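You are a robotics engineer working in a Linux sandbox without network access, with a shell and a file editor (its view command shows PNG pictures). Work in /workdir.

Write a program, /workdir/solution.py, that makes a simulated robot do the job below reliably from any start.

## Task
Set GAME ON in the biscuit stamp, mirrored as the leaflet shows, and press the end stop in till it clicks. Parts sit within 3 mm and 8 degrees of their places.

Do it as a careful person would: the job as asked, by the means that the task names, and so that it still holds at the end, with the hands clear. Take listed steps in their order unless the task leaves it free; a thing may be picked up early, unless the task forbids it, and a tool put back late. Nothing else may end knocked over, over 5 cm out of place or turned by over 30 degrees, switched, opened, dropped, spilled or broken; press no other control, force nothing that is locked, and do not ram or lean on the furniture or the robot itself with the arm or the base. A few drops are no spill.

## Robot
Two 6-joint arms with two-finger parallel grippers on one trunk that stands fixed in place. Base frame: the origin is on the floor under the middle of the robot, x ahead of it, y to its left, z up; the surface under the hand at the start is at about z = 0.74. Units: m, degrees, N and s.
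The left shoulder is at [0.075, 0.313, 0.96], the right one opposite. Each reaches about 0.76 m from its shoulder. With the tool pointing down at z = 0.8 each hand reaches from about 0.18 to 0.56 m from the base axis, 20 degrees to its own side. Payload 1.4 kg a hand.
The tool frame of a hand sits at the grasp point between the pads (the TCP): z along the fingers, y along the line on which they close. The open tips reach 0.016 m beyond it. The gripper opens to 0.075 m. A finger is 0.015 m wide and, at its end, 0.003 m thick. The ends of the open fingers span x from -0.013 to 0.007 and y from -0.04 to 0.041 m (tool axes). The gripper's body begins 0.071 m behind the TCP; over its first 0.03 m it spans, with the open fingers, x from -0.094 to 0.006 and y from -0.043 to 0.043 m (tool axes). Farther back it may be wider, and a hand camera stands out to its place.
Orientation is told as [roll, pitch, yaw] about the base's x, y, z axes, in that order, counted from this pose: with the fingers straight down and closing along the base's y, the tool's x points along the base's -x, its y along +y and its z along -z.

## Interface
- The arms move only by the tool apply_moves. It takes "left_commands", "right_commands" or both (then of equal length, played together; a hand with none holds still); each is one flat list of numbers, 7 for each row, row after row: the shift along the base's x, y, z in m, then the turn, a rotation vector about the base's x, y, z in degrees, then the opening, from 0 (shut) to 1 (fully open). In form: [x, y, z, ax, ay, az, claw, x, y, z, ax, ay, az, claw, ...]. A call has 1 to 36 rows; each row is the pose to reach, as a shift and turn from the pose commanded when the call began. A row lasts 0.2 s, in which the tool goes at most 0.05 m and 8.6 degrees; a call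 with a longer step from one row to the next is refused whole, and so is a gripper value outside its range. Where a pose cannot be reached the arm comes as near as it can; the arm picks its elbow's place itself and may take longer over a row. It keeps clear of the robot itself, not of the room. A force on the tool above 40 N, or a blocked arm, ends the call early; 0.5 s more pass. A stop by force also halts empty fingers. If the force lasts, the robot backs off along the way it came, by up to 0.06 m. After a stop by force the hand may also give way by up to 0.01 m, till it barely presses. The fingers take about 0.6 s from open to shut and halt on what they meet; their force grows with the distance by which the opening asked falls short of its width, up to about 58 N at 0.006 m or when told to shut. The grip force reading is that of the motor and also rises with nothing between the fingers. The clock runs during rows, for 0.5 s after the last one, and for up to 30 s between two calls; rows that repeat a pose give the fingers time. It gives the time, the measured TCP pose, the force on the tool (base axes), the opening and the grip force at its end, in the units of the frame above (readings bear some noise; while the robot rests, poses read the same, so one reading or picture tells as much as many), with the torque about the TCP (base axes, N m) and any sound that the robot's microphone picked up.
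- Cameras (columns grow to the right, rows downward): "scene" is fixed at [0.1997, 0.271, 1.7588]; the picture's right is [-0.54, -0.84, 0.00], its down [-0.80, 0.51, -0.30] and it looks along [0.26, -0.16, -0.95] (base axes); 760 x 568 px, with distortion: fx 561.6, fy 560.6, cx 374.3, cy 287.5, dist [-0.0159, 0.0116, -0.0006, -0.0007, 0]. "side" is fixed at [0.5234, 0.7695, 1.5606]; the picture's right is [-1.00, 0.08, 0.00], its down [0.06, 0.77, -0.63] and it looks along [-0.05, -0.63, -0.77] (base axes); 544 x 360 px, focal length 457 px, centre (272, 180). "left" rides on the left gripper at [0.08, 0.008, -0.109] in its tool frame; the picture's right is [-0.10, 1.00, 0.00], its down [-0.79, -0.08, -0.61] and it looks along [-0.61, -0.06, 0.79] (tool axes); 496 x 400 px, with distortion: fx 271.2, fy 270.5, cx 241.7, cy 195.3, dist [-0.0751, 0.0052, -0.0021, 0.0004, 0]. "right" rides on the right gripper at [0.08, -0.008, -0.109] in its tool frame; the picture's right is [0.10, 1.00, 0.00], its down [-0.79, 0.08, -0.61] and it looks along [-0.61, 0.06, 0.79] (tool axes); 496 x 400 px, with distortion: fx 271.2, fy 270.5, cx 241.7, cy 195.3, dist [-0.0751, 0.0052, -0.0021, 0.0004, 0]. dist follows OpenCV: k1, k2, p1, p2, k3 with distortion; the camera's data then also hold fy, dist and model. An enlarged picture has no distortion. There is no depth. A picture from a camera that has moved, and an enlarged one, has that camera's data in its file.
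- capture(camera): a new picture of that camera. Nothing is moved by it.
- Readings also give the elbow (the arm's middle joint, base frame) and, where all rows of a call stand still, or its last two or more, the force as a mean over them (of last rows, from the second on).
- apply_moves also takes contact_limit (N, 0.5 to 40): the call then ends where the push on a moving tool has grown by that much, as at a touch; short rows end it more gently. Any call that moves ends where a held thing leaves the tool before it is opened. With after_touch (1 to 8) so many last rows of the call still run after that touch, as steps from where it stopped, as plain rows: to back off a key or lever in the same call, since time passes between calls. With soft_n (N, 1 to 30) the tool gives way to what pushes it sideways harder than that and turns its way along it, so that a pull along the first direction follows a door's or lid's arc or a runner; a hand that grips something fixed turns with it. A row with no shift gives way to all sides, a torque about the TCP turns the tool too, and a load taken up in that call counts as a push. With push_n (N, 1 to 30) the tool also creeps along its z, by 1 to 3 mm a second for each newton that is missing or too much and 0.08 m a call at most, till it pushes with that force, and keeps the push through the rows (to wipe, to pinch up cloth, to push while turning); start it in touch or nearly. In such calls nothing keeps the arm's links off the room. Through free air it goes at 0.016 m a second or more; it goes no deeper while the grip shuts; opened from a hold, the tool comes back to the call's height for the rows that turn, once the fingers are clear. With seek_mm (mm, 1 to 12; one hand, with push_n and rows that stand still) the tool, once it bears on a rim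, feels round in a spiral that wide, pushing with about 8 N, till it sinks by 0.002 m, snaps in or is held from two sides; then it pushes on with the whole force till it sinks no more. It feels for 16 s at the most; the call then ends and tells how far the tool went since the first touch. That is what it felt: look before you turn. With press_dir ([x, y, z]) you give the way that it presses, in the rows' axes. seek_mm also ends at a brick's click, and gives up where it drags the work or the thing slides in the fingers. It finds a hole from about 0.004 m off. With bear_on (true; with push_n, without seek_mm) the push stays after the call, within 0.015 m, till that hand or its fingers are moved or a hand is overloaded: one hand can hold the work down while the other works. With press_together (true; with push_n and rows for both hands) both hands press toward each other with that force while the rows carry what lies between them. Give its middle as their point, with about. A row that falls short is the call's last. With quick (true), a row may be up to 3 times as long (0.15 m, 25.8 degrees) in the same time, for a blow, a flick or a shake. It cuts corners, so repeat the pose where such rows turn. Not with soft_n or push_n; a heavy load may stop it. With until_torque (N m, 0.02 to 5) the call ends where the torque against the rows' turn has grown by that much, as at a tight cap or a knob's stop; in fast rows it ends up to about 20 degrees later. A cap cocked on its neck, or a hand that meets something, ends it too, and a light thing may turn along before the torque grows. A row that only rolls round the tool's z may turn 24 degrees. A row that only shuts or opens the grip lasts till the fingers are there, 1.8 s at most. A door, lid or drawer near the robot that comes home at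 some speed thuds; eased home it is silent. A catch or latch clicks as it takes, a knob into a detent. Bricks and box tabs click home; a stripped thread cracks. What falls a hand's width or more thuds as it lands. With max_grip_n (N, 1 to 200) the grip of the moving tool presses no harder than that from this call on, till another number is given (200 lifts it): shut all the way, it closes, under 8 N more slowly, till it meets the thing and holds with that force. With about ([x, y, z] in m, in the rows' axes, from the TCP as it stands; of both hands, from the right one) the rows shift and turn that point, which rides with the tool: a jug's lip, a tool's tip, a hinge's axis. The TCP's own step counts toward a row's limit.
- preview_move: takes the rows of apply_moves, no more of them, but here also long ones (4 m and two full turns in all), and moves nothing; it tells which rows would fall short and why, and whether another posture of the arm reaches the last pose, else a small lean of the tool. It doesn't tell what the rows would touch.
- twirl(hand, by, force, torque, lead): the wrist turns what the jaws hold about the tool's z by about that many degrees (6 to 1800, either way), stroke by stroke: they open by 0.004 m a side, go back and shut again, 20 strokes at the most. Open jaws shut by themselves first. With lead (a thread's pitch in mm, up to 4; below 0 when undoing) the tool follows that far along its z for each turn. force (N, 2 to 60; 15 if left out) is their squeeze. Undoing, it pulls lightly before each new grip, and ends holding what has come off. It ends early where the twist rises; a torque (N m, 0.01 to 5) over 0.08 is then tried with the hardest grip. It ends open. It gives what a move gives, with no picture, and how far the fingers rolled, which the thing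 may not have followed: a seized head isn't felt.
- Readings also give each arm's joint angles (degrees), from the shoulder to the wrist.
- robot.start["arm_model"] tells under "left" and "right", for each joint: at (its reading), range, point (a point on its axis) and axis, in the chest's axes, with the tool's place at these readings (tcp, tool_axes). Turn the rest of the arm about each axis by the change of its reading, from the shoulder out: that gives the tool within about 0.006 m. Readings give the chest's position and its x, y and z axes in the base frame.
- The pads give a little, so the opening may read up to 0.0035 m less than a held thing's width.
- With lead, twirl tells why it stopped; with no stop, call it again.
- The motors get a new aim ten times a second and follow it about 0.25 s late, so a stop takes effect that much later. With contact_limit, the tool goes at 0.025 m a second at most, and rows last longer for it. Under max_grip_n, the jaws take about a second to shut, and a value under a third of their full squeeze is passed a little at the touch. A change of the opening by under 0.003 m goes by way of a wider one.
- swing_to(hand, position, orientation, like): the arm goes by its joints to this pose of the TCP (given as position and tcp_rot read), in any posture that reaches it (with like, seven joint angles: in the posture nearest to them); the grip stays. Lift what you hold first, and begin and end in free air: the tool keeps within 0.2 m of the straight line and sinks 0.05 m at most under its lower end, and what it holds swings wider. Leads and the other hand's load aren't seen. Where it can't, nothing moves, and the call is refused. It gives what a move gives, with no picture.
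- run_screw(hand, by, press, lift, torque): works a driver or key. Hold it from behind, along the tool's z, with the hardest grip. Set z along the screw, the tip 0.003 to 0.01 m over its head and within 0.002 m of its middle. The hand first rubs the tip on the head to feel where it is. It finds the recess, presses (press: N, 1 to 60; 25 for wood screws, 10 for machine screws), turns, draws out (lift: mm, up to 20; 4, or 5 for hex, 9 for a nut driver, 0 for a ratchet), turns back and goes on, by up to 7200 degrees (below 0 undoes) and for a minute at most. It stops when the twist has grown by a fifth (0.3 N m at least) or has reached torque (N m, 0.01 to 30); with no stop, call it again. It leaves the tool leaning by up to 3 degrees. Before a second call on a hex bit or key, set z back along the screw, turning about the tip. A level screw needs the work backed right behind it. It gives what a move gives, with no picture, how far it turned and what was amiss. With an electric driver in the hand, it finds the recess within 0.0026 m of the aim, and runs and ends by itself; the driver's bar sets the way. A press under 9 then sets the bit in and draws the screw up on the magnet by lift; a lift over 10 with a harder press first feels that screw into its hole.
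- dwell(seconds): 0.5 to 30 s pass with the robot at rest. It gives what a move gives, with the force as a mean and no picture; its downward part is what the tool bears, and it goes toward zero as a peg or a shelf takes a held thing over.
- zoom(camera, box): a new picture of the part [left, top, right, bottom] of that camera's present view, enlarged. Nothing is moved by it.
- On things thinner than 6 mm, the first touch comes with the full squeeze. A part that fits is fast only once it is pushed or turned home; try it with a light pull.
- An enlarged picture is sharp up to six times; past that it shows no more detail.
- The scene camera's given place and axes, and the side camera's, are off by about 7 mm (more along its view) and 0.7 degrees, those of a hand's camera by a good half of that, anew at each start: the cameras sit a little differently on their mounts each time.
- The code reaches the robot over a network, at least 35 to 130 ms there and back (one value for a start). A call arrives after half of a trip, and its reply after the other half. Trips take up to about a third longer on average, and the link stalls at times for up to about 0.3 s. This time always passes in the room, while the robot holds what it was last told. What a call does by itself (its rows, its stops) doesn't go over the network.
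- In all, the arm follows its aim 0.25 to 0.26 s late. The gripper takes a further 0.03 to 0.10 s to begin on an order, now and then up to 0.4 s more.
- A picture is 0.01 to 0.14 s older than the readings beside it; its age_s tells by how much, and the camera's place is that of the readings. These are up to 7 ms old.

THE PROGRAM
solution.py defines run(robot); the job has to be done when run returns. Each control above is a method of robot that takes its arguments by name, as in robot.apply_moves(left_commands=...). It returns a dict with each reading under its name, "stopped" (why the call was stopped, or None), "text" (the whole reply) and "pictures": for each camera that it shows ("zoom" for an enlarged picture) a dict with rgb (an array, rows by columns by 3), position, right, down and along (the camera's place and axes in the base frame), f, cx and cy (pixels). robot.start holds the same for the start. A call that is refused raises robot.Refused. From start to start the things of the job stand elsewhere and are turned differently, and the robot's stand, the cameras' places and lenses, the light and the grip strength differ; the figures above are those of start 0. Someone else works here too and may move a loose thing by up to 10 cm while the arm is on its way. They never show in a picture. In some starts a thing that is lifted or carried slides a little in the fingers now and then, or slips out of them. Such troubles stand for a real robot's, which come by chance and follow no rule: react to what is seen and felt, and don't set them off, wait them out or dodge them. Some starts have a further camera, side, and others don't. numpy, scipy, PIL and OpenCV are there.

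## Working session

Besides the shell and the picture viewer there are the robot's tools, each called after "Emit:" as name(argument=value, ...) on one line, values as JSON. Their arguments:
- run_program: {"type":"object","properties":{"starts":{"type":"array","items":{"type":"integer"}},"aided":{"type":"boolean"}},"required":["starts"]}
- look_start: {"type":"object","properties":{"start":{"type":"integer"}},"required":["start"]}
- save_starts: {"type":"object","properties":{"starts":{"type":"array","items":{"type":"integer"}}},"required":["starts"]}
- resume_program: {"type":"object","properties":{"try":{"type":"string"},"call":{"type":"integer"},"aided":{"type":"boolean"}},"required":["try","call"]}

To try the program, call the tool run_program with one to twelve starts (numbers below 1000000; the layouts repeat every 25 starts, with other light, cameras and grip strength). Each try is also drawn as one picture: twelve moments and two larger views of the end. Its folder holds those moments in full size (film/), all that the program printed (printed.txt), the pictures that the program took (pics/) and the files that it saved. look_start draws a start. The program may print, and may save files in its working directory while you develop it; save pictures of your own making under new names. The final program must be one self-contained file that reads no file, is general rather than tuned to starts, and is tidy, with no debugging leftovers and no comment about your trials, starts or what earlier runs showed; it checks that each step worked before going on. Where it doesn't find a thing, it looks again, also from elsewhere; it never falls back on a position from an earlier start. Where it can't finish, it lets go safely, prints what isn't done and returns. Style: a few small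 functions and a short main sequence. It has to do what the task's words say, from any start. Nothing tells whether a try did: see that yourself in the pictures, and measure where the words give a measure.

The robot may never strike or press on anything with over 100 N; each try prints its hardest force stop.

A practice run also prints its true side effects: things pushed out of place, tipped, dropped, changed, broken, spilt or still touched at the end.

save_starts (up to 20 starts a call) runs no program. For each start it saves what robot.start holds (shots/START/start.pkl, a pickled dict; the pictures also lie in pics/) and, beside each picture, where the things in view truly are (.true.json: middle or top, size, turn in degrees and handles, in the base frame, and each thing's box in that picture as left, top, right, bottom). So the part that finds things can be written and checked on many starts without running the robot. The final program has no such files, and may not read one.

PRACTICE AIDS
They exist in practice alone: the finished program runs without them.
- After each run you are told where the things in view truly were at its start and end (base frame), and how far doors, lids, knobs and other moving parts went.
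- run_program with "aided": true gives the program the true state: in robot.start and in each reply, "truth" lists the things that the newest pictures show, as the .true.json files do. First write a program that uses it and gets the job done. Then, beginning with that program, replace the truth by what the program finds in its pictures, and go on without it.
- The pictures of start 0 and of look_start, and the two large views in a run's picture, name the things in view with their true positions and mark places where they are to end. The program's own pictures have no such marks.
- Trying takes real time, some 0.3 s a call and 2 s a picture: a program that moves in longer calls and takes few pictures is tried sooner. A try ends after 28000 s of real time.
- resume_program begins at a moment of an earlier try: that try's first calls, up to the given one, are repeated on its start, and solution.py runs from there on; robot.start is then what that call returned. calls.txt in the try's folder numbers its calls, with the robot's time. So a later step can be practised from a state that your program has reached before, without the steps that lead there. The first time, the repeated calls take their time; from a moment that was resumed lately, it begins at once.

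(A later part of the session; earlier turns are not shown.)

View /workdir/runs/019_start12/film.png

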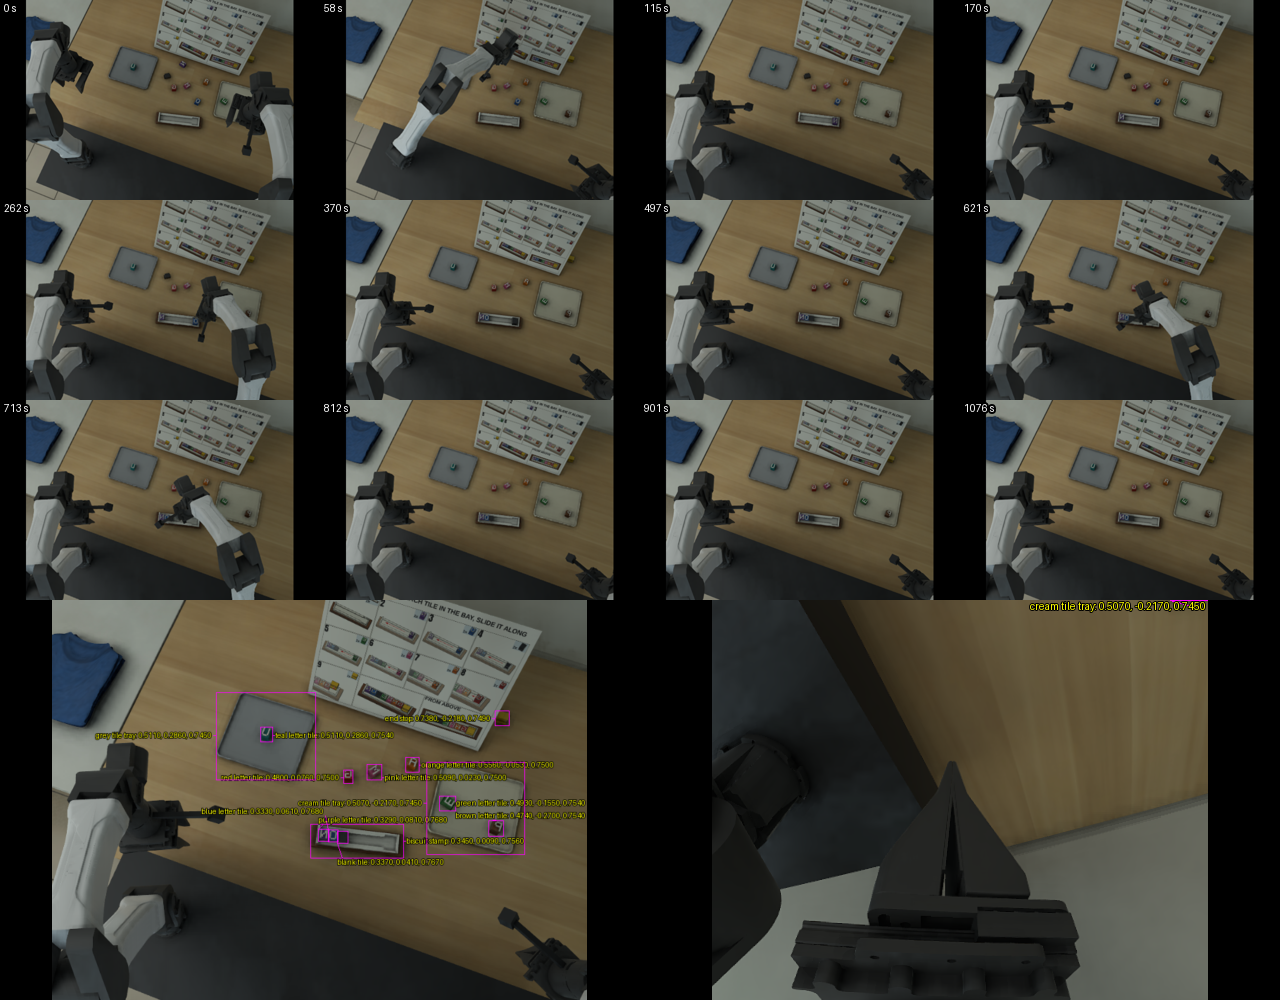

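```bash
cd /workdir && wc -l src/*.py && cat src/arm.py
```

```text
  250 src/arm.py
   35 src/dev.py
    7 src/hook_press.py
  412 src/job.py
   30 src/kin.py
  138 src/plan.py
  225 src/see.py
  322 src/vis.py
 1419 total
import itertools
import re

import cv2
import numpy as np
from scipy.linalg import eigvalsh
from scipy.spatial import ConvexHull

MM, DEG = 0.001, np.pi / 180
X, Y, Z = np.eye(3)
DOWN = np.diag([-1.0, 1.0, -1.0])


def turn(vector):
    return cv2.Rodrigues(np.asarray(vector, float))[0]


def turn_vector(R):
    return cv2.Rodrigues(np.ascontiguousarray(R))[0].ravel()


def pose(R=np.eye(3), p=(0, 0, 0)):
    T = np.eye(4)
    T[:3, :3], T[:3, 3] = R, p
    return T


def inv(T):
    return pose(T[:3, :3].T, -T[:3, :3].T @ T[:3, 3])


def apply(T, points):
    return np.asarray(points) @ T[:3, :3].T + T[:3, 3]


def moved(T, step):
    """T shifted by step[:3] and turned about its own origin by step[3:], in base axes."""
    return pose(turn(step[3:]) @ T[:3, :3], T[:3, 3] + step[:3])


def raised(T, height):
    return pose(T[:3, :3], T[:3, 3] + height * Z)


def difference(goal, T):
    return np.r_[goal[:3, 3] - T[:3, 3], turn_vector(goal[:3, :3] @ T[:3, :3].T)]


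def norm(v):
    return float(np.linalg.norm(v))


def first(option):
    return option[0]


class Setback(Exception):
    """A step did not work as meant."""


class Arm:
    """One arm: its kinematics, and moves that allow for the friction in its joints."""
    SHOULDER, UPPER, FORE = np.array([0.02, 0, 0.96]), np.array([0, 0, 0.264]), np.array([0.245, 0, 0.06])
    WRIST, TOOL = np.array([0, 0, -0.074]), np.array([-0.0439, 0, -0.1663])
    LOW = np.array([-100, -60, -60, -172, -80, -112]) * DEG
    HIGH = np.array([100, 112, 80, -6, 80, 112]) * DEG
    REST = np.array([25, -28, 48, -20, 0, 90]) * DEG
    SCATTER = np.array([0.08, 0.12, 0.2, 0.12, 0.1, 0.12]) * DEG
    STIFFNESS = np.array([80, 80, 80, 12, 12, 12])
    SPAN = 0.075

    def __init__(self, robot, hand):
        self.robot, self.hand = robot, hand
        self.side = 1 if hand == "left" else -1
        self.base = np.array([0.06, 0.3 * self.side, 0])
        self.band = np.array([[0.38, 1.15, 0.65, 0.7, 0.6, 0.58], [0.38, 1.55, 1.0, 0.7, 0.6, 0.58]]) * DEG
        self.opening, self.halted, self.heard = 1.0, False, set()
        self.read(robot.start)
        self.aim = self.q.copy()
        self.way = np.zeros(6)

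    def frames(self, q):
        R, p, axes, points = np.eye(3), self.base, [], []
        links = (self.SHOULDER, self.UPPER, self.FORE, self.WRIST, 0 * Z, self.TOOL)
        for angle, axis, link in zip(q, (Z, Y, Y, Y, X, Z), links):
            axes.append(R @ axis)
            points.append(p)
            R = R @ turn(axis * angle)
            p = p + R @ link
        return pose(R @ DOWN, p), np.array(axes), np.array(points)

    def forward(self, q):
        return self.frames(q)[0]

    def inverse(self, T, margin=0.0):
        """The joint angles for a tool pose, or None if it is out of reach."""
        R = T[:3, :3] @ DOWN
        wrist = T[:3, 3] - R @ self.TOOL - self.base
        heading = np.arctan2(wrist[1], wrist[0])
        back = turn(-heading * Z)
        R = back @ R
        pitch = np.arctan2(R[0, 2], R[2, 2])
        reach = back @ wrist - turn(pitch * Y) @ self.WRIST - self.SHOULDER
        a, b, c = norm(self.UPPER), norm(self.FORE), norm(reach)
        if not abs(a - b) < c < a + b:
            return None
        bend = np.arccos((c * c - a * a - b * b) / (2 * a * b))
        shoulder = np.arctan2(reach[0], reach[2]) - np.arctan2(b * np.sin(bend), a + b * np.cos(bend))
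        elbow = bend - np.arctan2(self.FORE[0], self.FORE[2])
        q = np.array([heading, shoulder, elbow, pitch - shoulder - elbow,
                      -np.arcsin(np.clip(R[1, 2], -1, 1)), np.arctan2(R[1, 0], R[1, 1])])
        return q if np.all(q > self.LOW + margin) and np.all(q < self.HIGH - margin) else None

    def read(self, reply):
        get = lambda name: reply[f"{self.hand}_{name}"]
        roll, pitch, yaw = np.array(get("tcp_rot")) * DEG
        self.T = pose(turn(yaw * Z) @ turn(pitch * Y) @ turn(roll * X) @ DOWN, get("position"))
        q = (np.delete(get("joint angles"), 2) - [0, 0, 90, 90, 90, 0]) * DEG
        self.q = q * [-self.side, 1, 1, 1, self.side, self.side]
        self.T = pose(self.forward(self.q)[:3, :3], self.T[:3, 3])
        self.gap, self.force = get("finger_gap"), np.array(get("contact_force"))
        self.heard |= set(re.findall(r"\w+", str(reply.get("heard", ""))))
        self.reply = reply

    def send(self, aims, opening=None, **options):
        """Plays joint aims, one for each row."""
        self.opening = self.opening if opening is None else opening
        for row in range(0, len(aims), 36):
            begin, part = self.forward(self.aim), aims[row:row + 36]
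            steps = [difference(self.forward(q), begin) for q in part]
            rows = [float(v) for s in steps for v in (*s[:3], *s[3:] / DEG, self.opening)]
            self.read(self.robot.apply_moves(**{f"{self.hand}_commands": rows}, **options))
            self.aim = part[-1].copy()
            note("aim", self.hand, self.aim.copy(), self.q.copy(), len(part))  # dbg
            if self.reply["stopped"] or "out of reach" in self.reply["text"]:
                self.aim, self.way, self.halted = self.q.copy(), np.zeros(6), True
                raise Setback(f"the {self.hand} arm stopped: {self.reply['stopped'] or 'a pose is out of reach'}")

    def load(self, q):
        """How much each joint's friction band has grown: the shoulder's does with the reach."""
        return np.array([1, 0.25 + 2 * norm((self.frames(q)[2][3] - self.base)[:2]), 1, 1, 1, 1])

    def follow(self, path, lead=0.85, pace=1.0, opening=None, rest=2, **options):
        """Goes through joint positions, with each aim ahead by its joint's friction band."""
        start, at, aim, aims = self.q.copy(), self.q, self.aim, []
        slack, way = self.aim - self.q, self.way.copy()
        for q in path:
            going = np.abs(q - at) > 0.02 * DEG
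            sign = np.sign(q - at)
            band = np.where(sign > 0, self.band[0], self.band[1]) * self.load(q) * lead
            onward = (sign == way) & (slack * sign > 0.5 * band) & (slack * sign < 2 * band)
            slack = np.where(going & ~onward, sign * band, slack)
            way = np.where(going, sign, way)
            step = difference(self.forward(q + slack), self.forward(aim))
            count = int(max(norm(step[:3]) / 0.035, np.abs(q + slack - aim).sum() / (9 * DEG),
                            norm(step[3:]) / (7 * DEG)) / pace) + 1
            aims += list(np.linspace(aim, q + slack, count + 1)[1:])
            at, aim = q, q + slack
        self.send(aims + [aim] * rest, opening, **options)
        self.way = way

    def learn(self, before):
        travel, slack = self.q - before, (self.aim - self.q) / self.load(self.q)
        for j in np.flatnonzero((np.abs(travel) > 0.25 * DEG) & (np.sign(travel) == self.way)):
            band = self.band[0 if travel[j] > 0 else 1]
            band[j] += 0.35 * np.clip(slack[j] * self.way[j] - band[j], -0.5 * DEG, 0.5 * DEG)

    def correction(self, error, weights, point):
        """The joint step that best removes a weighted error at a point, leaving joints at rest where that is surer."""
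        _, axes, joints = self.frames(self.q)
        J = np.vstack([np.cross(axes, point - joints).T, axes.T]) * weights[:, None]
        best = (error @ error, np.zeros(6))
        for chosen in itertools.product((False, True), repeat=6):
            chosen, step = np.array(chosen), np.zeros(6)
            if chosen.any():
                step[chosen] = np.linalg.lstsq(J[:, chosen], error, rcond=None)[0]
                scatter = np.where(np.sign(step) == self.way, 1, 1.7) * self.SCATTER * chosen
                cost = norm(error - J @ step) ** 2 + np.sum((J * scatter) ** 2)
                best = min(best, (cost, step), key=first)
        return best[1]

    def settle(self, goal, across, height, angle, tries, about=np.eye(4)):
        """Works the tool toward a pose, till a point that rides with it is within these bounds."""
        weights = 1 / np.array([across, across, height, angle, angle, angle])
        for _ in range(tries):
            error = difference(goal @ about, self.T @ about) * weights
            before, step = self.q.copy(), self.correction(error, weights, (self.T @ about)[:3, 3])
            if max(norm(error[:2]), abs(error[2]), norm(error[3:])) < 1 or not step.any():
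                return
            self.follow([self.q + step])
            self.learn(before)

    def line(self, *goals, stride=0.02, **options):
        """Takes the TCP along straight lines through these poses."""
        path, before = [], self.q.copy()
        for goal in goals:
            begin, end = path[-1] if path else before, self.inverse(goal, -4 * DEG)
            if end is None:
                raise Setback("a pose is out of reach")
            at = self.forward(begin)[:3, 3] if path else self.T[:3, 3]
            count = int(max(norm(goal[:3, 3] - at) / stride, np.abs(end - begin).max() / (6 * DEG))) + 1
            for share in np.arange(1, count + 1) / count:
                between = begin + share * (end - begin)
                q = self.inverse(pose(self.forward(between)[:3, :3], at + share * (goal[:3, 3] - at)), -4 * DEG)
                path.append(between if q is None else q)
        self.follow(path, **options)
        self.learn(before)

    def grip(self, gap, **options):
        self.send([self.aim] * 2, gap / self.SPAN, **options)

    def release(self):
        """Takes back any push that is left in the joints, then opens wider than a tile's foot."""
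        eased = self.q + np.clip(self.aim - self.q, -0.5 * self.band[1], 0.5 * self.band[0])
        self.send(np.linspace(self.aim, eased, 4)[1:])
        self.way = np.zeros(6)
        self.grip(max(self.gap, 0.022) + 0.013)

    def bear(self, force):
        """Bears straight down with the fingertips, each joint's aim ahead by its share of the load, and eases off."""
        T, axes, joints = self.frames(self.q)
        levers = np.cross(axes, apply(T, 0.016 * Z) - joints) @ -Z
        aim = self.q + levers * force / self.STIFFNESS + np.tanh(levers / 0.1) * self.band[0] * self.load(self.q)
        aims = np.linspace(self.aim, aim, 11)
        self.send([*aims[1:], aim, aim])
        note("borne", force, difference(self.T, T) / ([MM] * 3 + [DEG] * 3), self.force, self.heard)  # dbg
        self.send(aims[::-2])
        self.way = np.zeros(6)

    def swing(self, position):
        """Goes to a pose with the fingers straight down, after which the aim is known."""
        self.read(self.robot.swing_to(hand=self.hand, position=list(position), orientation=[0, 0, 0]))
        self.aim, self.way, self.halted = self.inverse(pose(DOWN, position)), np.zeros(6), False
        self.send([self.aim] * 2)

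    def rise(self):
        """Goes up clear of the things on the table. After a halt it then makes sure of its aim."""
        for _ in range(3):
            if self.T[2, 3] < 0.815:
                self.line(raised(self.T, 0.83 - self.T[2, 3]), stride=0.015)
        if self.halted:
            self.swing((0.3, 0.27 * self.side, 0.89))

    def park(self):
        """Draws back, out of the cameras' way. A hand that holds something stays over the table."""
        rest = self.forward(self.REST * [self.side, 1, 1, 1, 1, self.side])
        if self.opening == 0 and self.gap > 0.012:
            rest = pose(DOWN, (0.3, 0.32 * self.side, 0.835))
        if norm(difference(rest, self.T)[:3]) > 0.03:
            self.line(raised(self.T, max(0.83 - self.T[2, 3], 0)), rest, stride=0.03, rest=0)
```

```bash
cd /workdir && cat src/job.py
```

```text
# ---------------------------------------------------------------- the job

class Job:
    def __init__(self, robot):
        self.robot, self.arms = robot, [Arm(robot, hand) for hand in ("left", "right")]
        self.eyes = {arm: Camera(robot, arm.hand, arm) for arm in self.arms}
        self.fixed = [Camera(robot, name) for name in ("scene", "side") if name in robot.start["pictures"]]
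        self.stamp = self.tile = self.view = self.holder = self.grasp = None
        self.done, self.tiles, self.blocks, self.shifts, self.mishaps, self.jammed = [], {}, [], [], [], False

    def prepare(self):
        """Calibrates both hand cameras, with the fingertips in front of the table."""
        for arm in self.arms:
            for x, y in ((0.32, 0.2), (0.36, 0.26), (0.34, 0.12), (0.3, 0.3), (0.4, 0.2), (0.28, 0.15)):
                arm.swing((x, y * arm.side, 0.87))
                if self.eyes[arm].calibrate():
                    break
            else:
                raise Setback(f"the {arm.hand} fingertips were not seen")
            arm.park()
        return True

    # ------------------------------------------------------------ the table as a whole

    def shift(self, arm, T):
        """How far an arm's own measure of a place lies from the fixed camera's."""
        known = [(round(norm(place - T[:3, 3]), 2) + (who is not arm), shift)
                 for who, place, shift, sure in reversed(self.shifts) if sure or norm(place - T[:3, 3]) < 0.004]
        return min(known, key=first, default=(0, np.zeros(3)))[1]

    def expected(self, arm, T):
        return pose(T[:3, :3], T[:3, 3] + self.shift(arm, T))

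    def confirm(self, arm, T, seen):
        """Compares what a hand's camera sees with what the fixed camera showed."""
        shift = seen[:3, 3] - T[:3, 3]
        sure = norm(shift - self.shift(arm, T)) < 0.025
        self.shifts.append((arm, T[:3, 3], shift, sure))
        if not sure:
            raise Setback("something may have been moved")

    def lookouts(self):
        """The fixed cameras, then the hands' cameras from several places over the table."""
        yield from self.fixed
        for arm in self.arms:
            for x, y in ((0.36, 0.33), (0.36, 0.1), (0.46, 0.15), (0.46, 0.33)):
                arm.line(pose(turn(-10 * DEG * Y) @ DOWN, (x, y * arm.side, 0.88)), stride=0.03)
                yield self.eyes[arm]
            arm.park()

    def survey(self, name):
        """Finds the stamp, the part in work and what lies around, with the arms drawn back."""
        for arm in self.arms:
            arm.park()
        stamp = None
        for camera in self.lookouts():
            camera.capture()
            seen = find_stamp(camera, self.stamp, self.tiles) if stamp is None or not camera.arm else None
            stamp = stamp if seen is None else seen
            if stamp is not None:
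                last = in_channel(stamp, name, self.tiles[name]) if name in self.tiles else self.tile
                tile = pose() if self.holder else find_tile(camera, name, stamp, self.tiles, last)
                if tile is not None:
                    break
        else:
            raise Setback("it or the stamp was not found")
        for arm in self.arms:
            arm.park()
        self.stamp, self.tile, self.view = stamp, tile, self.fixed[0].wide
        put_in = self.tiles.pop(name, None) is not None
        if in_bay(name, stamp, tile) or put_in and at_lips(stamp, tile):
            self.tiles[name] = apply(inv(stamp), tile[:3, 3])[0]
        self.blocks = stamp_blocks(stamp, len(self.done)) + loose_blocks(self.view, stamp, tile)
        note("survey", name, stamp, tile, self.blocks)  # dbg

    def strain(self, arm, T, gap):
        """How awkward a tool pose is; one that is like the pose at a setback counts as worse."""
        steps = [difference(at, T) for who, at in self.mishaps if who is arm]
        alike = sum(norm(step[:3]) < 0.09 and norm(step[3:]) < 20 * DEG for step in steps)
        return strain(arm, T, gap, self.blocks, self.shift(arm, T)) + alike

    def to_bay(self, arm, grasp):
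        """The cost of putting a part into the bay from this hold, and its pose there."""
        if grasp.rough or grasp.misses > 1 or grasp.endwise and grasp.name == "stop":
            return np.inf, None
        return min(((self.strain(arm, T @ grasp.T, grasp.width + 0.008) + 0.3 * grasp.endwise, T)
                    for T in bay_poses(grasp.name, self.stamp)), key=first)

    def to_spot(self, arm, grasp, spot):
        return 0.3 * self.strain(arm, grasp.over(spot), grasp.opening)

    def to_grip(self, arm, grasp, T):
        return self.strain(arm, T @ grasp.T, grasp.opening) + (grasp.skew / (10 * DEG)) ** 2 + abs(grasp.lean()) / (5 * DEG)

    def ranked(self, holds, cost):
        options = [(cost(arm, grasp), arm, grasp) for arm in self.arms for grasp in holds]
        return sorted((option for option in options if option[0] < np.inf), key=first)

    def plan(self, name):
        """The arm, the grasp and where to take the part: to the bay, or to a spot where it is gripped anew."""
        starts = [(0, self.holder, self.grasp)] if self.holder else []
        for skews in ((0,), (-45, -30, -15, 0, 15, 30)):
            if not starts or starts[0][0] > 9:
                holds = grasps(name, skews, self.tile[2, 2] < 0.9)
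                starts = self.ranked(holds, lambda *way: self.to_grip(*way, self.tile))
        ends = self.ranked(grasps(name), lambda *way: self.to_bay(*way)[0])
        if not starts or not ends:
            raise Setback("it or the bay is out of reach")
        best = (np.inf,)
        for cost, arm, grasp in starts:
            more, T = self.to_bay(arm, grasp)
            best = min(best, (cost + more, arm, grasp, T), key=first)
        for spot in free_spots(self.view) if best[0] > starts[0][0] + ends[0][0] + 2 else ():
            onward = 2 + min(cost + self.to_grip(arm, grasp, spot) for cost, arm, grasp in ends[:8])
            for cost, arm, grasp in starts[:8] if onward + starts[0][0] < best[0] else ():
                best = min(best, (cost + self.to_spot(arm, grasp, spot) + onward, arm, grasp, spot), key=first)
        if best[0] == np.inf:
            raise Setback("no way was found to take it to the bay")
        note("plan", name, best[0], best[1].hand, best[2].T, best[2].skew, best[3], over_channel(self.stamp, best[3]))  # dbg
        return best[1:]

    # ------------------------------------------------------------ looking from a hand

    def held(self, arm):
        return arm.T @ inv(self.grasp.T)

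    def in_the_way(self, arm, name=None):
        """What hides things from a hand's camera."""
        return [(finger_shape(arm.gap), arm.T)] + ([(SHAPES[name], self.held(arm))] if name else [])

    def see_tile(self, arm, name, T, radius=0.0):
        """A loose tile's pose. A first look searches within radius; a later one may leave the pose as it is."""
        view = self.eyes[arm].zoom(apply(T, 0.01 * Z) + CUBE * (0.025 + radius, 0.025 + radius, 0.014))
        yaws, doubt = (np.arange(-12, 13, 4), FIRST_DOUBT) if radius else (np.zeros(1), NEXT_DOUBT)
        fingers = self.in_the_way(arm)
        score, found = search(view, SHAPES[name], T, radius or 0.01, yaws * DEG, 0.7 * MM, hidden=fingers)
        share, seen = max((fit(view, SHAPES[name], start, doubt, fingers, (5, 3, 2, 1.2, 0.8, 0.6)) for start in (found, T)), key=first)
        note("see_tile", name, share, seen, inv(arm.T) @ seen, score)  # dbg
        if share + score < (0.8 if radius else 0.3):
            raise Setback("it is not where it was seen")
        return seen if radius or share > 0.35 else T

    def see_stamp(self, arm, name, stamp, radius=0.0, whole=False):
        """The stamp's pose and the view of it, or of its bay. A first look searches within radius;
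        a later one may leave the pose as it is."""
        around = CUBE * ((0.09 if whole else 0.05) + radius, 0.03 + radius, 0.012) + (0 if whole else 0.055, 0, 0.025)
        view = self.eyes[arm].zoom(np.vstack([apply(stamp, around), apply(arm.T, CUBE * 0.018 + 0.025 * Z)]))
        yaws, doubt = (np.arange(-8, 9, 2), FIRST_DOUBT) if radius else (np.arange(-2, 3, 2), NEXT_DOUBT)
        hidden = self.in_the_way(arm, name if self.holder else None)
        share, seen = track_stamp(view, stamp, radius or 0.014, yaws * DEG, doubt, self.tiles, hidden)
        note("see_stamp", share, seen)  # dbg
        if share < 0.45 and self.clear_of(arm, stamp):
            raise Setback("the stamp is not where it was seen")
        return seen if share > 0.45 else stamp, view

    def clear_of(self, arm, stamp):
        """Whether the held part, or else the fingertips, are well above the stamp's walls."""
        low = self.held(arm)[:3, 3] if self.holder else apply(arm.T, 0.016 * Z) - 0.012 * Z
        return apply(inv(stamp), low)[2] > WALL + 0.002

    def see_held(self, arm, name, view, behind=()):
        """Checks how the part sits in the fingers."""
        if arm.gap < self.grasp.width - 0.005:
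            raise Setback("it has slipped out of the fingers")
        share, T = track_held(view, name, arm.T, self.held(arm), [*self.in_the_way(arm), *behind], bool(behind))
        note("see_held", name, share, inv(arm.T) @ T, difference(inv(arm.T) @ T, inv(self.grasp.T)) / ([MM] * 3 + [DEG] * 3))  # dbg
        self.grasp.T = inv(T) @ arm.T
        if share < 0.2:
            self.grasp.misses += 1
            raise Setback("it has moved in the fingers")

    # ------------------------------------------------------------ the steps

    def pick(self, arm, name, grasp):
        T = self.expected(arm, self.tile)
        arm.line(raised(T @ grasp.T, HOVER), stride=0.03, opening=grasp.opening / arm.SPAN)
        T = self.see_tile(arm, name, T, 0.04)
        self.confirm(arm, self.tile, T)
        arm.line(raised(T @ grasp.T, 0.022))
        for _ in range(3):
            T = self.see_tile(arm, name, T)
            miss = difference(T @ grasp.T, arm.T)
            if norm(miss[:2]) < 0.003 and norm(miss[3:]) < 3 * DEG:
                break
            arm.settle(raised(T @ grasp.T, 0.017), 1.5 * MM, 3 * MM, 1.5 * DEG, tries=3)
        arm.settle(raised(T @ grasp.T, 0.008), 2 * MM, 2 * MM, 2 * DEG, tries=2)
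        arm.settle(T @ grasp.T, 2 * MM, 1.2 * MM, 2 * DEG, tries=5)
        at = inv(T) @ arm.T
        note("closing", inv(at), inv(grasp.T))  # dbg
        if norm(at[:3, 3] - grasp.T[:3, 3]) > 0.007:
            raise Setback("the fingers did not get round it")
        arm.grip(0, max_grip_n=15)
        note("gap", arm.gap / MM, grasp.width / MM)  # dbg
        if not -0.002 < arm.gap - grasp.width < (0.013 if grasp.rough else 0.0006):
            raise Setback("it was not gripped squarely")
        across = grasp.T[:3, 1]
        grasp.T[:3, 3] = at[:3, 3] - across * (across @ at[:3, 3])
        self.holder, self.grasp = arm, grasp
        arm.line(raised(arm.T, HOVER), stride=0.015)
        if not grasp.rough:
            self.see_held(arm, name, self.eyes[arm].zoom(apply(self.held(arm), CUBE * 0.025 + 0.01 * Z)))

    def let_go(self, arm):
        arm.release()
        self.holder = None
        arm.rise()

    def set_down(self, arm, spot):
        T = pose(p=self.shift(arm, spot)) @ self.grasp.over(spot)
        arm.line(raised(T, HOVER))
        arm.line(raised(T, 0.012))
        arm.line(raised(T, -0.001), stride=0.003)
        self.tile = None if self.grasp.rough else spot
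        self.let_go(arm)

    def insert(self, arm, name, target):
        """Lowers the held part into the bay, steering it by the hand's camera. Once between the walls it is not lifted."""
        bay, stamp = inv(self.stamp) @ target, self.expected(arm, target) @ inv(target) @ self.stamp
        goal = lambda height: stamp @ pose(bay[:3, :3], (*bay[:2, 3], FLOOR + height)) @ self.grasp.T
        self.grasp.misses += 1
        arm.line(goal(0.05))
        stamp, _ = self.see_stamp(arm, name, stamp, 0.035)
        self.confirm(arm, target, stamp @ bay)
        arm.line(goal(0.022))
        steer = lambda height, *bounds: arm.settle(goal(height), *bounds, about=inv(self.grasp.T))
        for ease in np.linspace(1, 1.6, 12):
            stamp, view = self.see_stamp(arm, name, stamp)
            if self.clear_of(arm, stamp):
                self.see_held(arm, name, view, [(SHAPES["stamp"], stamp), *loaded(stamp, self.tiles)])
                if self.strain(arm, target @ self.grasp.T, arm.gap + 0.008) == np.inf:
                    raise Setback("it cannot reach the bay as it is held")
            miss = difference(inv(stamp) @ self.held(arm), bay)
            height = miss[2] + bay[2, 3] - FLOOR
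            note("miss", miss / ([MM] * 3 + [DEG] * 3), height / MM)  # dbg
            if height < 0.0042 or self.clicked():
                break
            if height > 0.014:
                steer(0.0115, 0.9 * MM, 1.5 * MM, 1.5 * DEG, 4)
            elif max(abs(miss[0]) / 0.0018, abs(miss[1]) / 0.0011, norm(miss[3:]) / (3 * DEG)) < ease:
                for lower in (0.007,) if height > 0.0095 else (0.004, 0.0015):
                    steer(lower, 1 * MM, 1.2 * MM, 2 * DEG, 2)
            else:
                steer(0.011 if height > 0.007 else height, 0.7 * MM, 1.5 * MM, 1.5 * DEG, 3)
        if apply(inv(stamp), self.held(arm)[:3, 3])[2] > WALL - 0.0012 and not self.clicked():
            raise Setback("it did not go into the bay")
        self.tiles[name] = bay[0, 3]
        self.let_go(arm)

    def come_over(self, arm, name, T):
        """Brings the shut fingers high over a pose at the stamp, and gives the stamp as seen from there."""
        x = self.tiles[name]
        place = in_stamp(self.stamp, x)
        shift = pose(p=self.shift(arm, place))
        arm.line(raised(shift @ T, 0.045), stride=0.03, opening=0)
        stamp, _ = self.see_stamp(arm, name, shift @ self.stamp, 0.035, whole=True)
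        self.confirm(arm, place, in_stamp(stamp, x))
        return stamp

    def slider(self, begin, end):
        """The arm and the tool's orientation for a push along the channel."""
        options = []
        for arm in self.arms:
            for R in leanings(arm, in_stamp(self.stamp, (begin + end) / 2)[:3, 3]):
                slope = pusher(R, self.stamp)[1]
                cost = sum(self.strain(arm, push_pose(R, self.stamp, x), 0) for x in (begin, end - 0.002))
                options.append((cost + 2 * (slope / (25 * DEG)) ** 2, arm, R))
        cost, arm, R = min(options, key=first)
        note("slide", cost, arm.hand, R, begin, pusher(R, self.stamp)[1] / DEG)  # dbg
        if cost == np.inf:
            raise Setback("no way was found to slide it")
        return arm, R

    def slide(self, name):
        """Pushes a tile along the channel to its place with the shut fingertips, and stops if the stamp goes along.
        A run-up in short steps takes up the play in the joints."""
        begin, end = self.tiles[name], slot(name)
        arm, R = self.slider(begin + 0.022, end)
        goal = lambda x, height=0.0: raised(push_pose(R, stamp, x), height + 0.0025 * ramp(x, 0.05, 0.06))
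        look = lambda: self.see_stamp(arm, name, stamp, whole=True)[0]
        stamp = self.come_over(arm, name, push_pose(R, self.stamp, begin + 0.022))
        arm.line(goal(begin + 0.022, 0.016))
        stamp = look()
        for height in (0.007, 0):
            arm.settle(goal(begin + 0.022, height), 3 * MM, 2 * MM, 2 * DEG, tries=2)
        for x in begin + np.array([0.018, 0.014, 0.01]):
            arm.line(goal(x), lead=1)
        stamp = before = look()
        note("run-up", difference(arm.T, goal(x)) / ([MM] * 3 + [DEG] * 3))  # dbg
        arm.settle(goal(x), 4 * MM, 2.5 * MM, 3 * DEG, tries=2)
        for x in [x for x in begin - np.array([-5, 1, 8, 16, 45, 80, 115]) * MM if x > end + 0.01] + [end + 0.006]:
            arm.line(goal(x), stride=0.005, lead=1)
            self.tiles[name] = min(x, begin)
            stamp = look() if x < begin - 0.005 else stamp
            note("pushed", x / MM, difference(arm.T, goal(x)) / ([MM] * 3 + [DEG] * 3), arm.force, apply(inv(before), stamp[:3, 3]) / MM)  # dbg
            if apply(inv(before), stamp[:3, 3])[0] < -0.009:
                self.jammed = True
                arm.line(raised(arm.T, HOVER), stride=0.01, lead=1)
                raise Setback("it jams in the channel")
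        arm.line(goal(end - 0.0005), stride=0.004, lead=1)
        for _ in range(3):
            if difference(goal(end), arm.T)[:3] @ stamp[:3, 0] > -0.3 * MM:
                break
            arm.settle(goal(end - 0.001), 0.6 * MM, 2 * MM, 3 * DEG, tries=1)
        note("pushed home", difference(arm.T, goal(end))[:3] @ stamp[:3, :3] / MM, arm.force)  # dbg
        self.tiles[name] = end
        arm.line(goal(end + 0.006, 0.004), goal(end + 0.006, HOVER), stride=0.01, lead=1)

    def press(self, name, forces):
        """Presses a part down with the shut fingertips, harder each time, till a click is heard."""
        x = self.tiles[name]
        cost, arm, R = min(((self.strain(arm, press_pose(R, self.stamp, x), 0) + abs(R[2, 1]), arm, R)
                            for arm in self.arms for R in leanings(arm, self.tile[:3, 3])), key=first)
        note("press", cost, arm.hand, R)  # dbg
        if cost == np.inf:
            raise Setback("no way was found to press it")
        stamp = self.come_over(arm, name, press_pose(R, self.stamp, x))
        arm.line(raised(press_pose(R, stamp, x), 0.015))
        for height in (0.007, 0.004):
            stamp, _ = self.see_stamp(arm, name, stamp, whole=x < 0.05)
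            arm.settle(raised(press_pose(R, stamp, x), height), 1.5 * MM, 1.5 * MM, 2 * DEG, tries=3)
        above = arm.T
        for force in forces:
            if not self.clicked() and norm(difference(arm.T, above)[:2]) < 0.006:
                arm.bear(force)
                note("bear", force, difference(arm.T, above) / ([MM] * 3 + [DEG] * 3), arm.force, self.clicked())  # dbg
        arm.line(raised(arm.T, 0.02), stride=0.005)
        if name == "stop" and not self.clicked():
            raise Setback("no click was heard")

    def clicked(self):
        return any(arm.heard & {"snap", "click"} for arm in self.arms)

    def recover(self):
        """Opens a hand that has missed, lost or clicked in its part, and lifts both. A halt upsets the aims of both."""
        if self.holder and (self.holder.gap < 0.012 or self.clicked()):
            self.holder = self.tile = None
        halted = any(arm.halted for arm in self.arms)
        for arm in self.arms:
            arm.halted = halted
            if arm is not self.holder and arm.opening == 0 and arm.gap > 0.005:
                arm.release()
            arm.rise()

    def advance(self, name):
        """Looks how a part stands and takes the next step with it. Tells whether it is home."""
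        self.recover()
        self.survey(name)
        note("off", name, difference(inv(self.stamp) @ self.tile, in_stamp(pose(), slot(name))) / ([MM] * 3 + [DEG] * 3))  # dbg
        if name == "stop" and self.clicked() and over_channel(self.stamp, self.tile):
            return True
        if name not in self.tiles:
            arm, grasp, target = self.plan(name)
            for each in self.arms:
                each.heard.clear()
            if not self.holder:
                self.pick(arm, name, grasp)
            if over_channel(self.stamp, target):
                self.insert(arm, name, target)
            else:
                self.set_down(arm, target)
        elif name == "stop":
            self.press(name, (5, 9, 14))
        elif self.tiles[name] < slot(name) + (0.0015 if name == "G" else 0.0025):
            return True
        elif self.jammed:
            self.jammed = False
            self.press(name, (4,))
        else:
            self.slide(name)
        return False

    def attempt(self, what, step, *arguments):
        """Takes a step and gives its result; after a setback it tells so and gives None."""
        try:
            return step(*arguments)
        except (Setback, self.robot.Refused) as setback:
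            print(f"{what}: {setback}")
            note("SETBACK", what, str(setback))  # dbg
            self.mishaps += [(arm, arm.T) for arm in self.arms if arm.T[2, 3] < 0.87]

    def set_part(self, name):
        """Works on a part till it is home, and tells whether it is."""
        self.tile = None
        if any(self.attempt(name, self.advance, name) for _ in range(16)):
            self.tiles[name] = slot(name)
            self.done.append(name)
        return name in self.done

    def put_down(self):
        self.recover()
        if self.holder:
            self.set_down(self.holder, min(free_spots(self.view), key=lambda spot: self.to_spot(self.holder, self.grasp, spot)))

    def finish(self):
        """Puts down what is still held and draws both hands back."""
        for _ in range(3):
            self.attempt("letting go", self.put_down)
        for arm in self.arms:
            self.attempt("drawing back", arm.park)


def run(robot):
    job = Job(robot)
    if job.attempt("start", job.prepare):
        for name in ORDER:
            if not job.set_part(name):
                break
    job.finish()
    missing = ORDER[len(job.done):]
    print("Not done: " + ", ".join(missing) if missing else "GAME ON is set and the end stop has clicked in.")
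```

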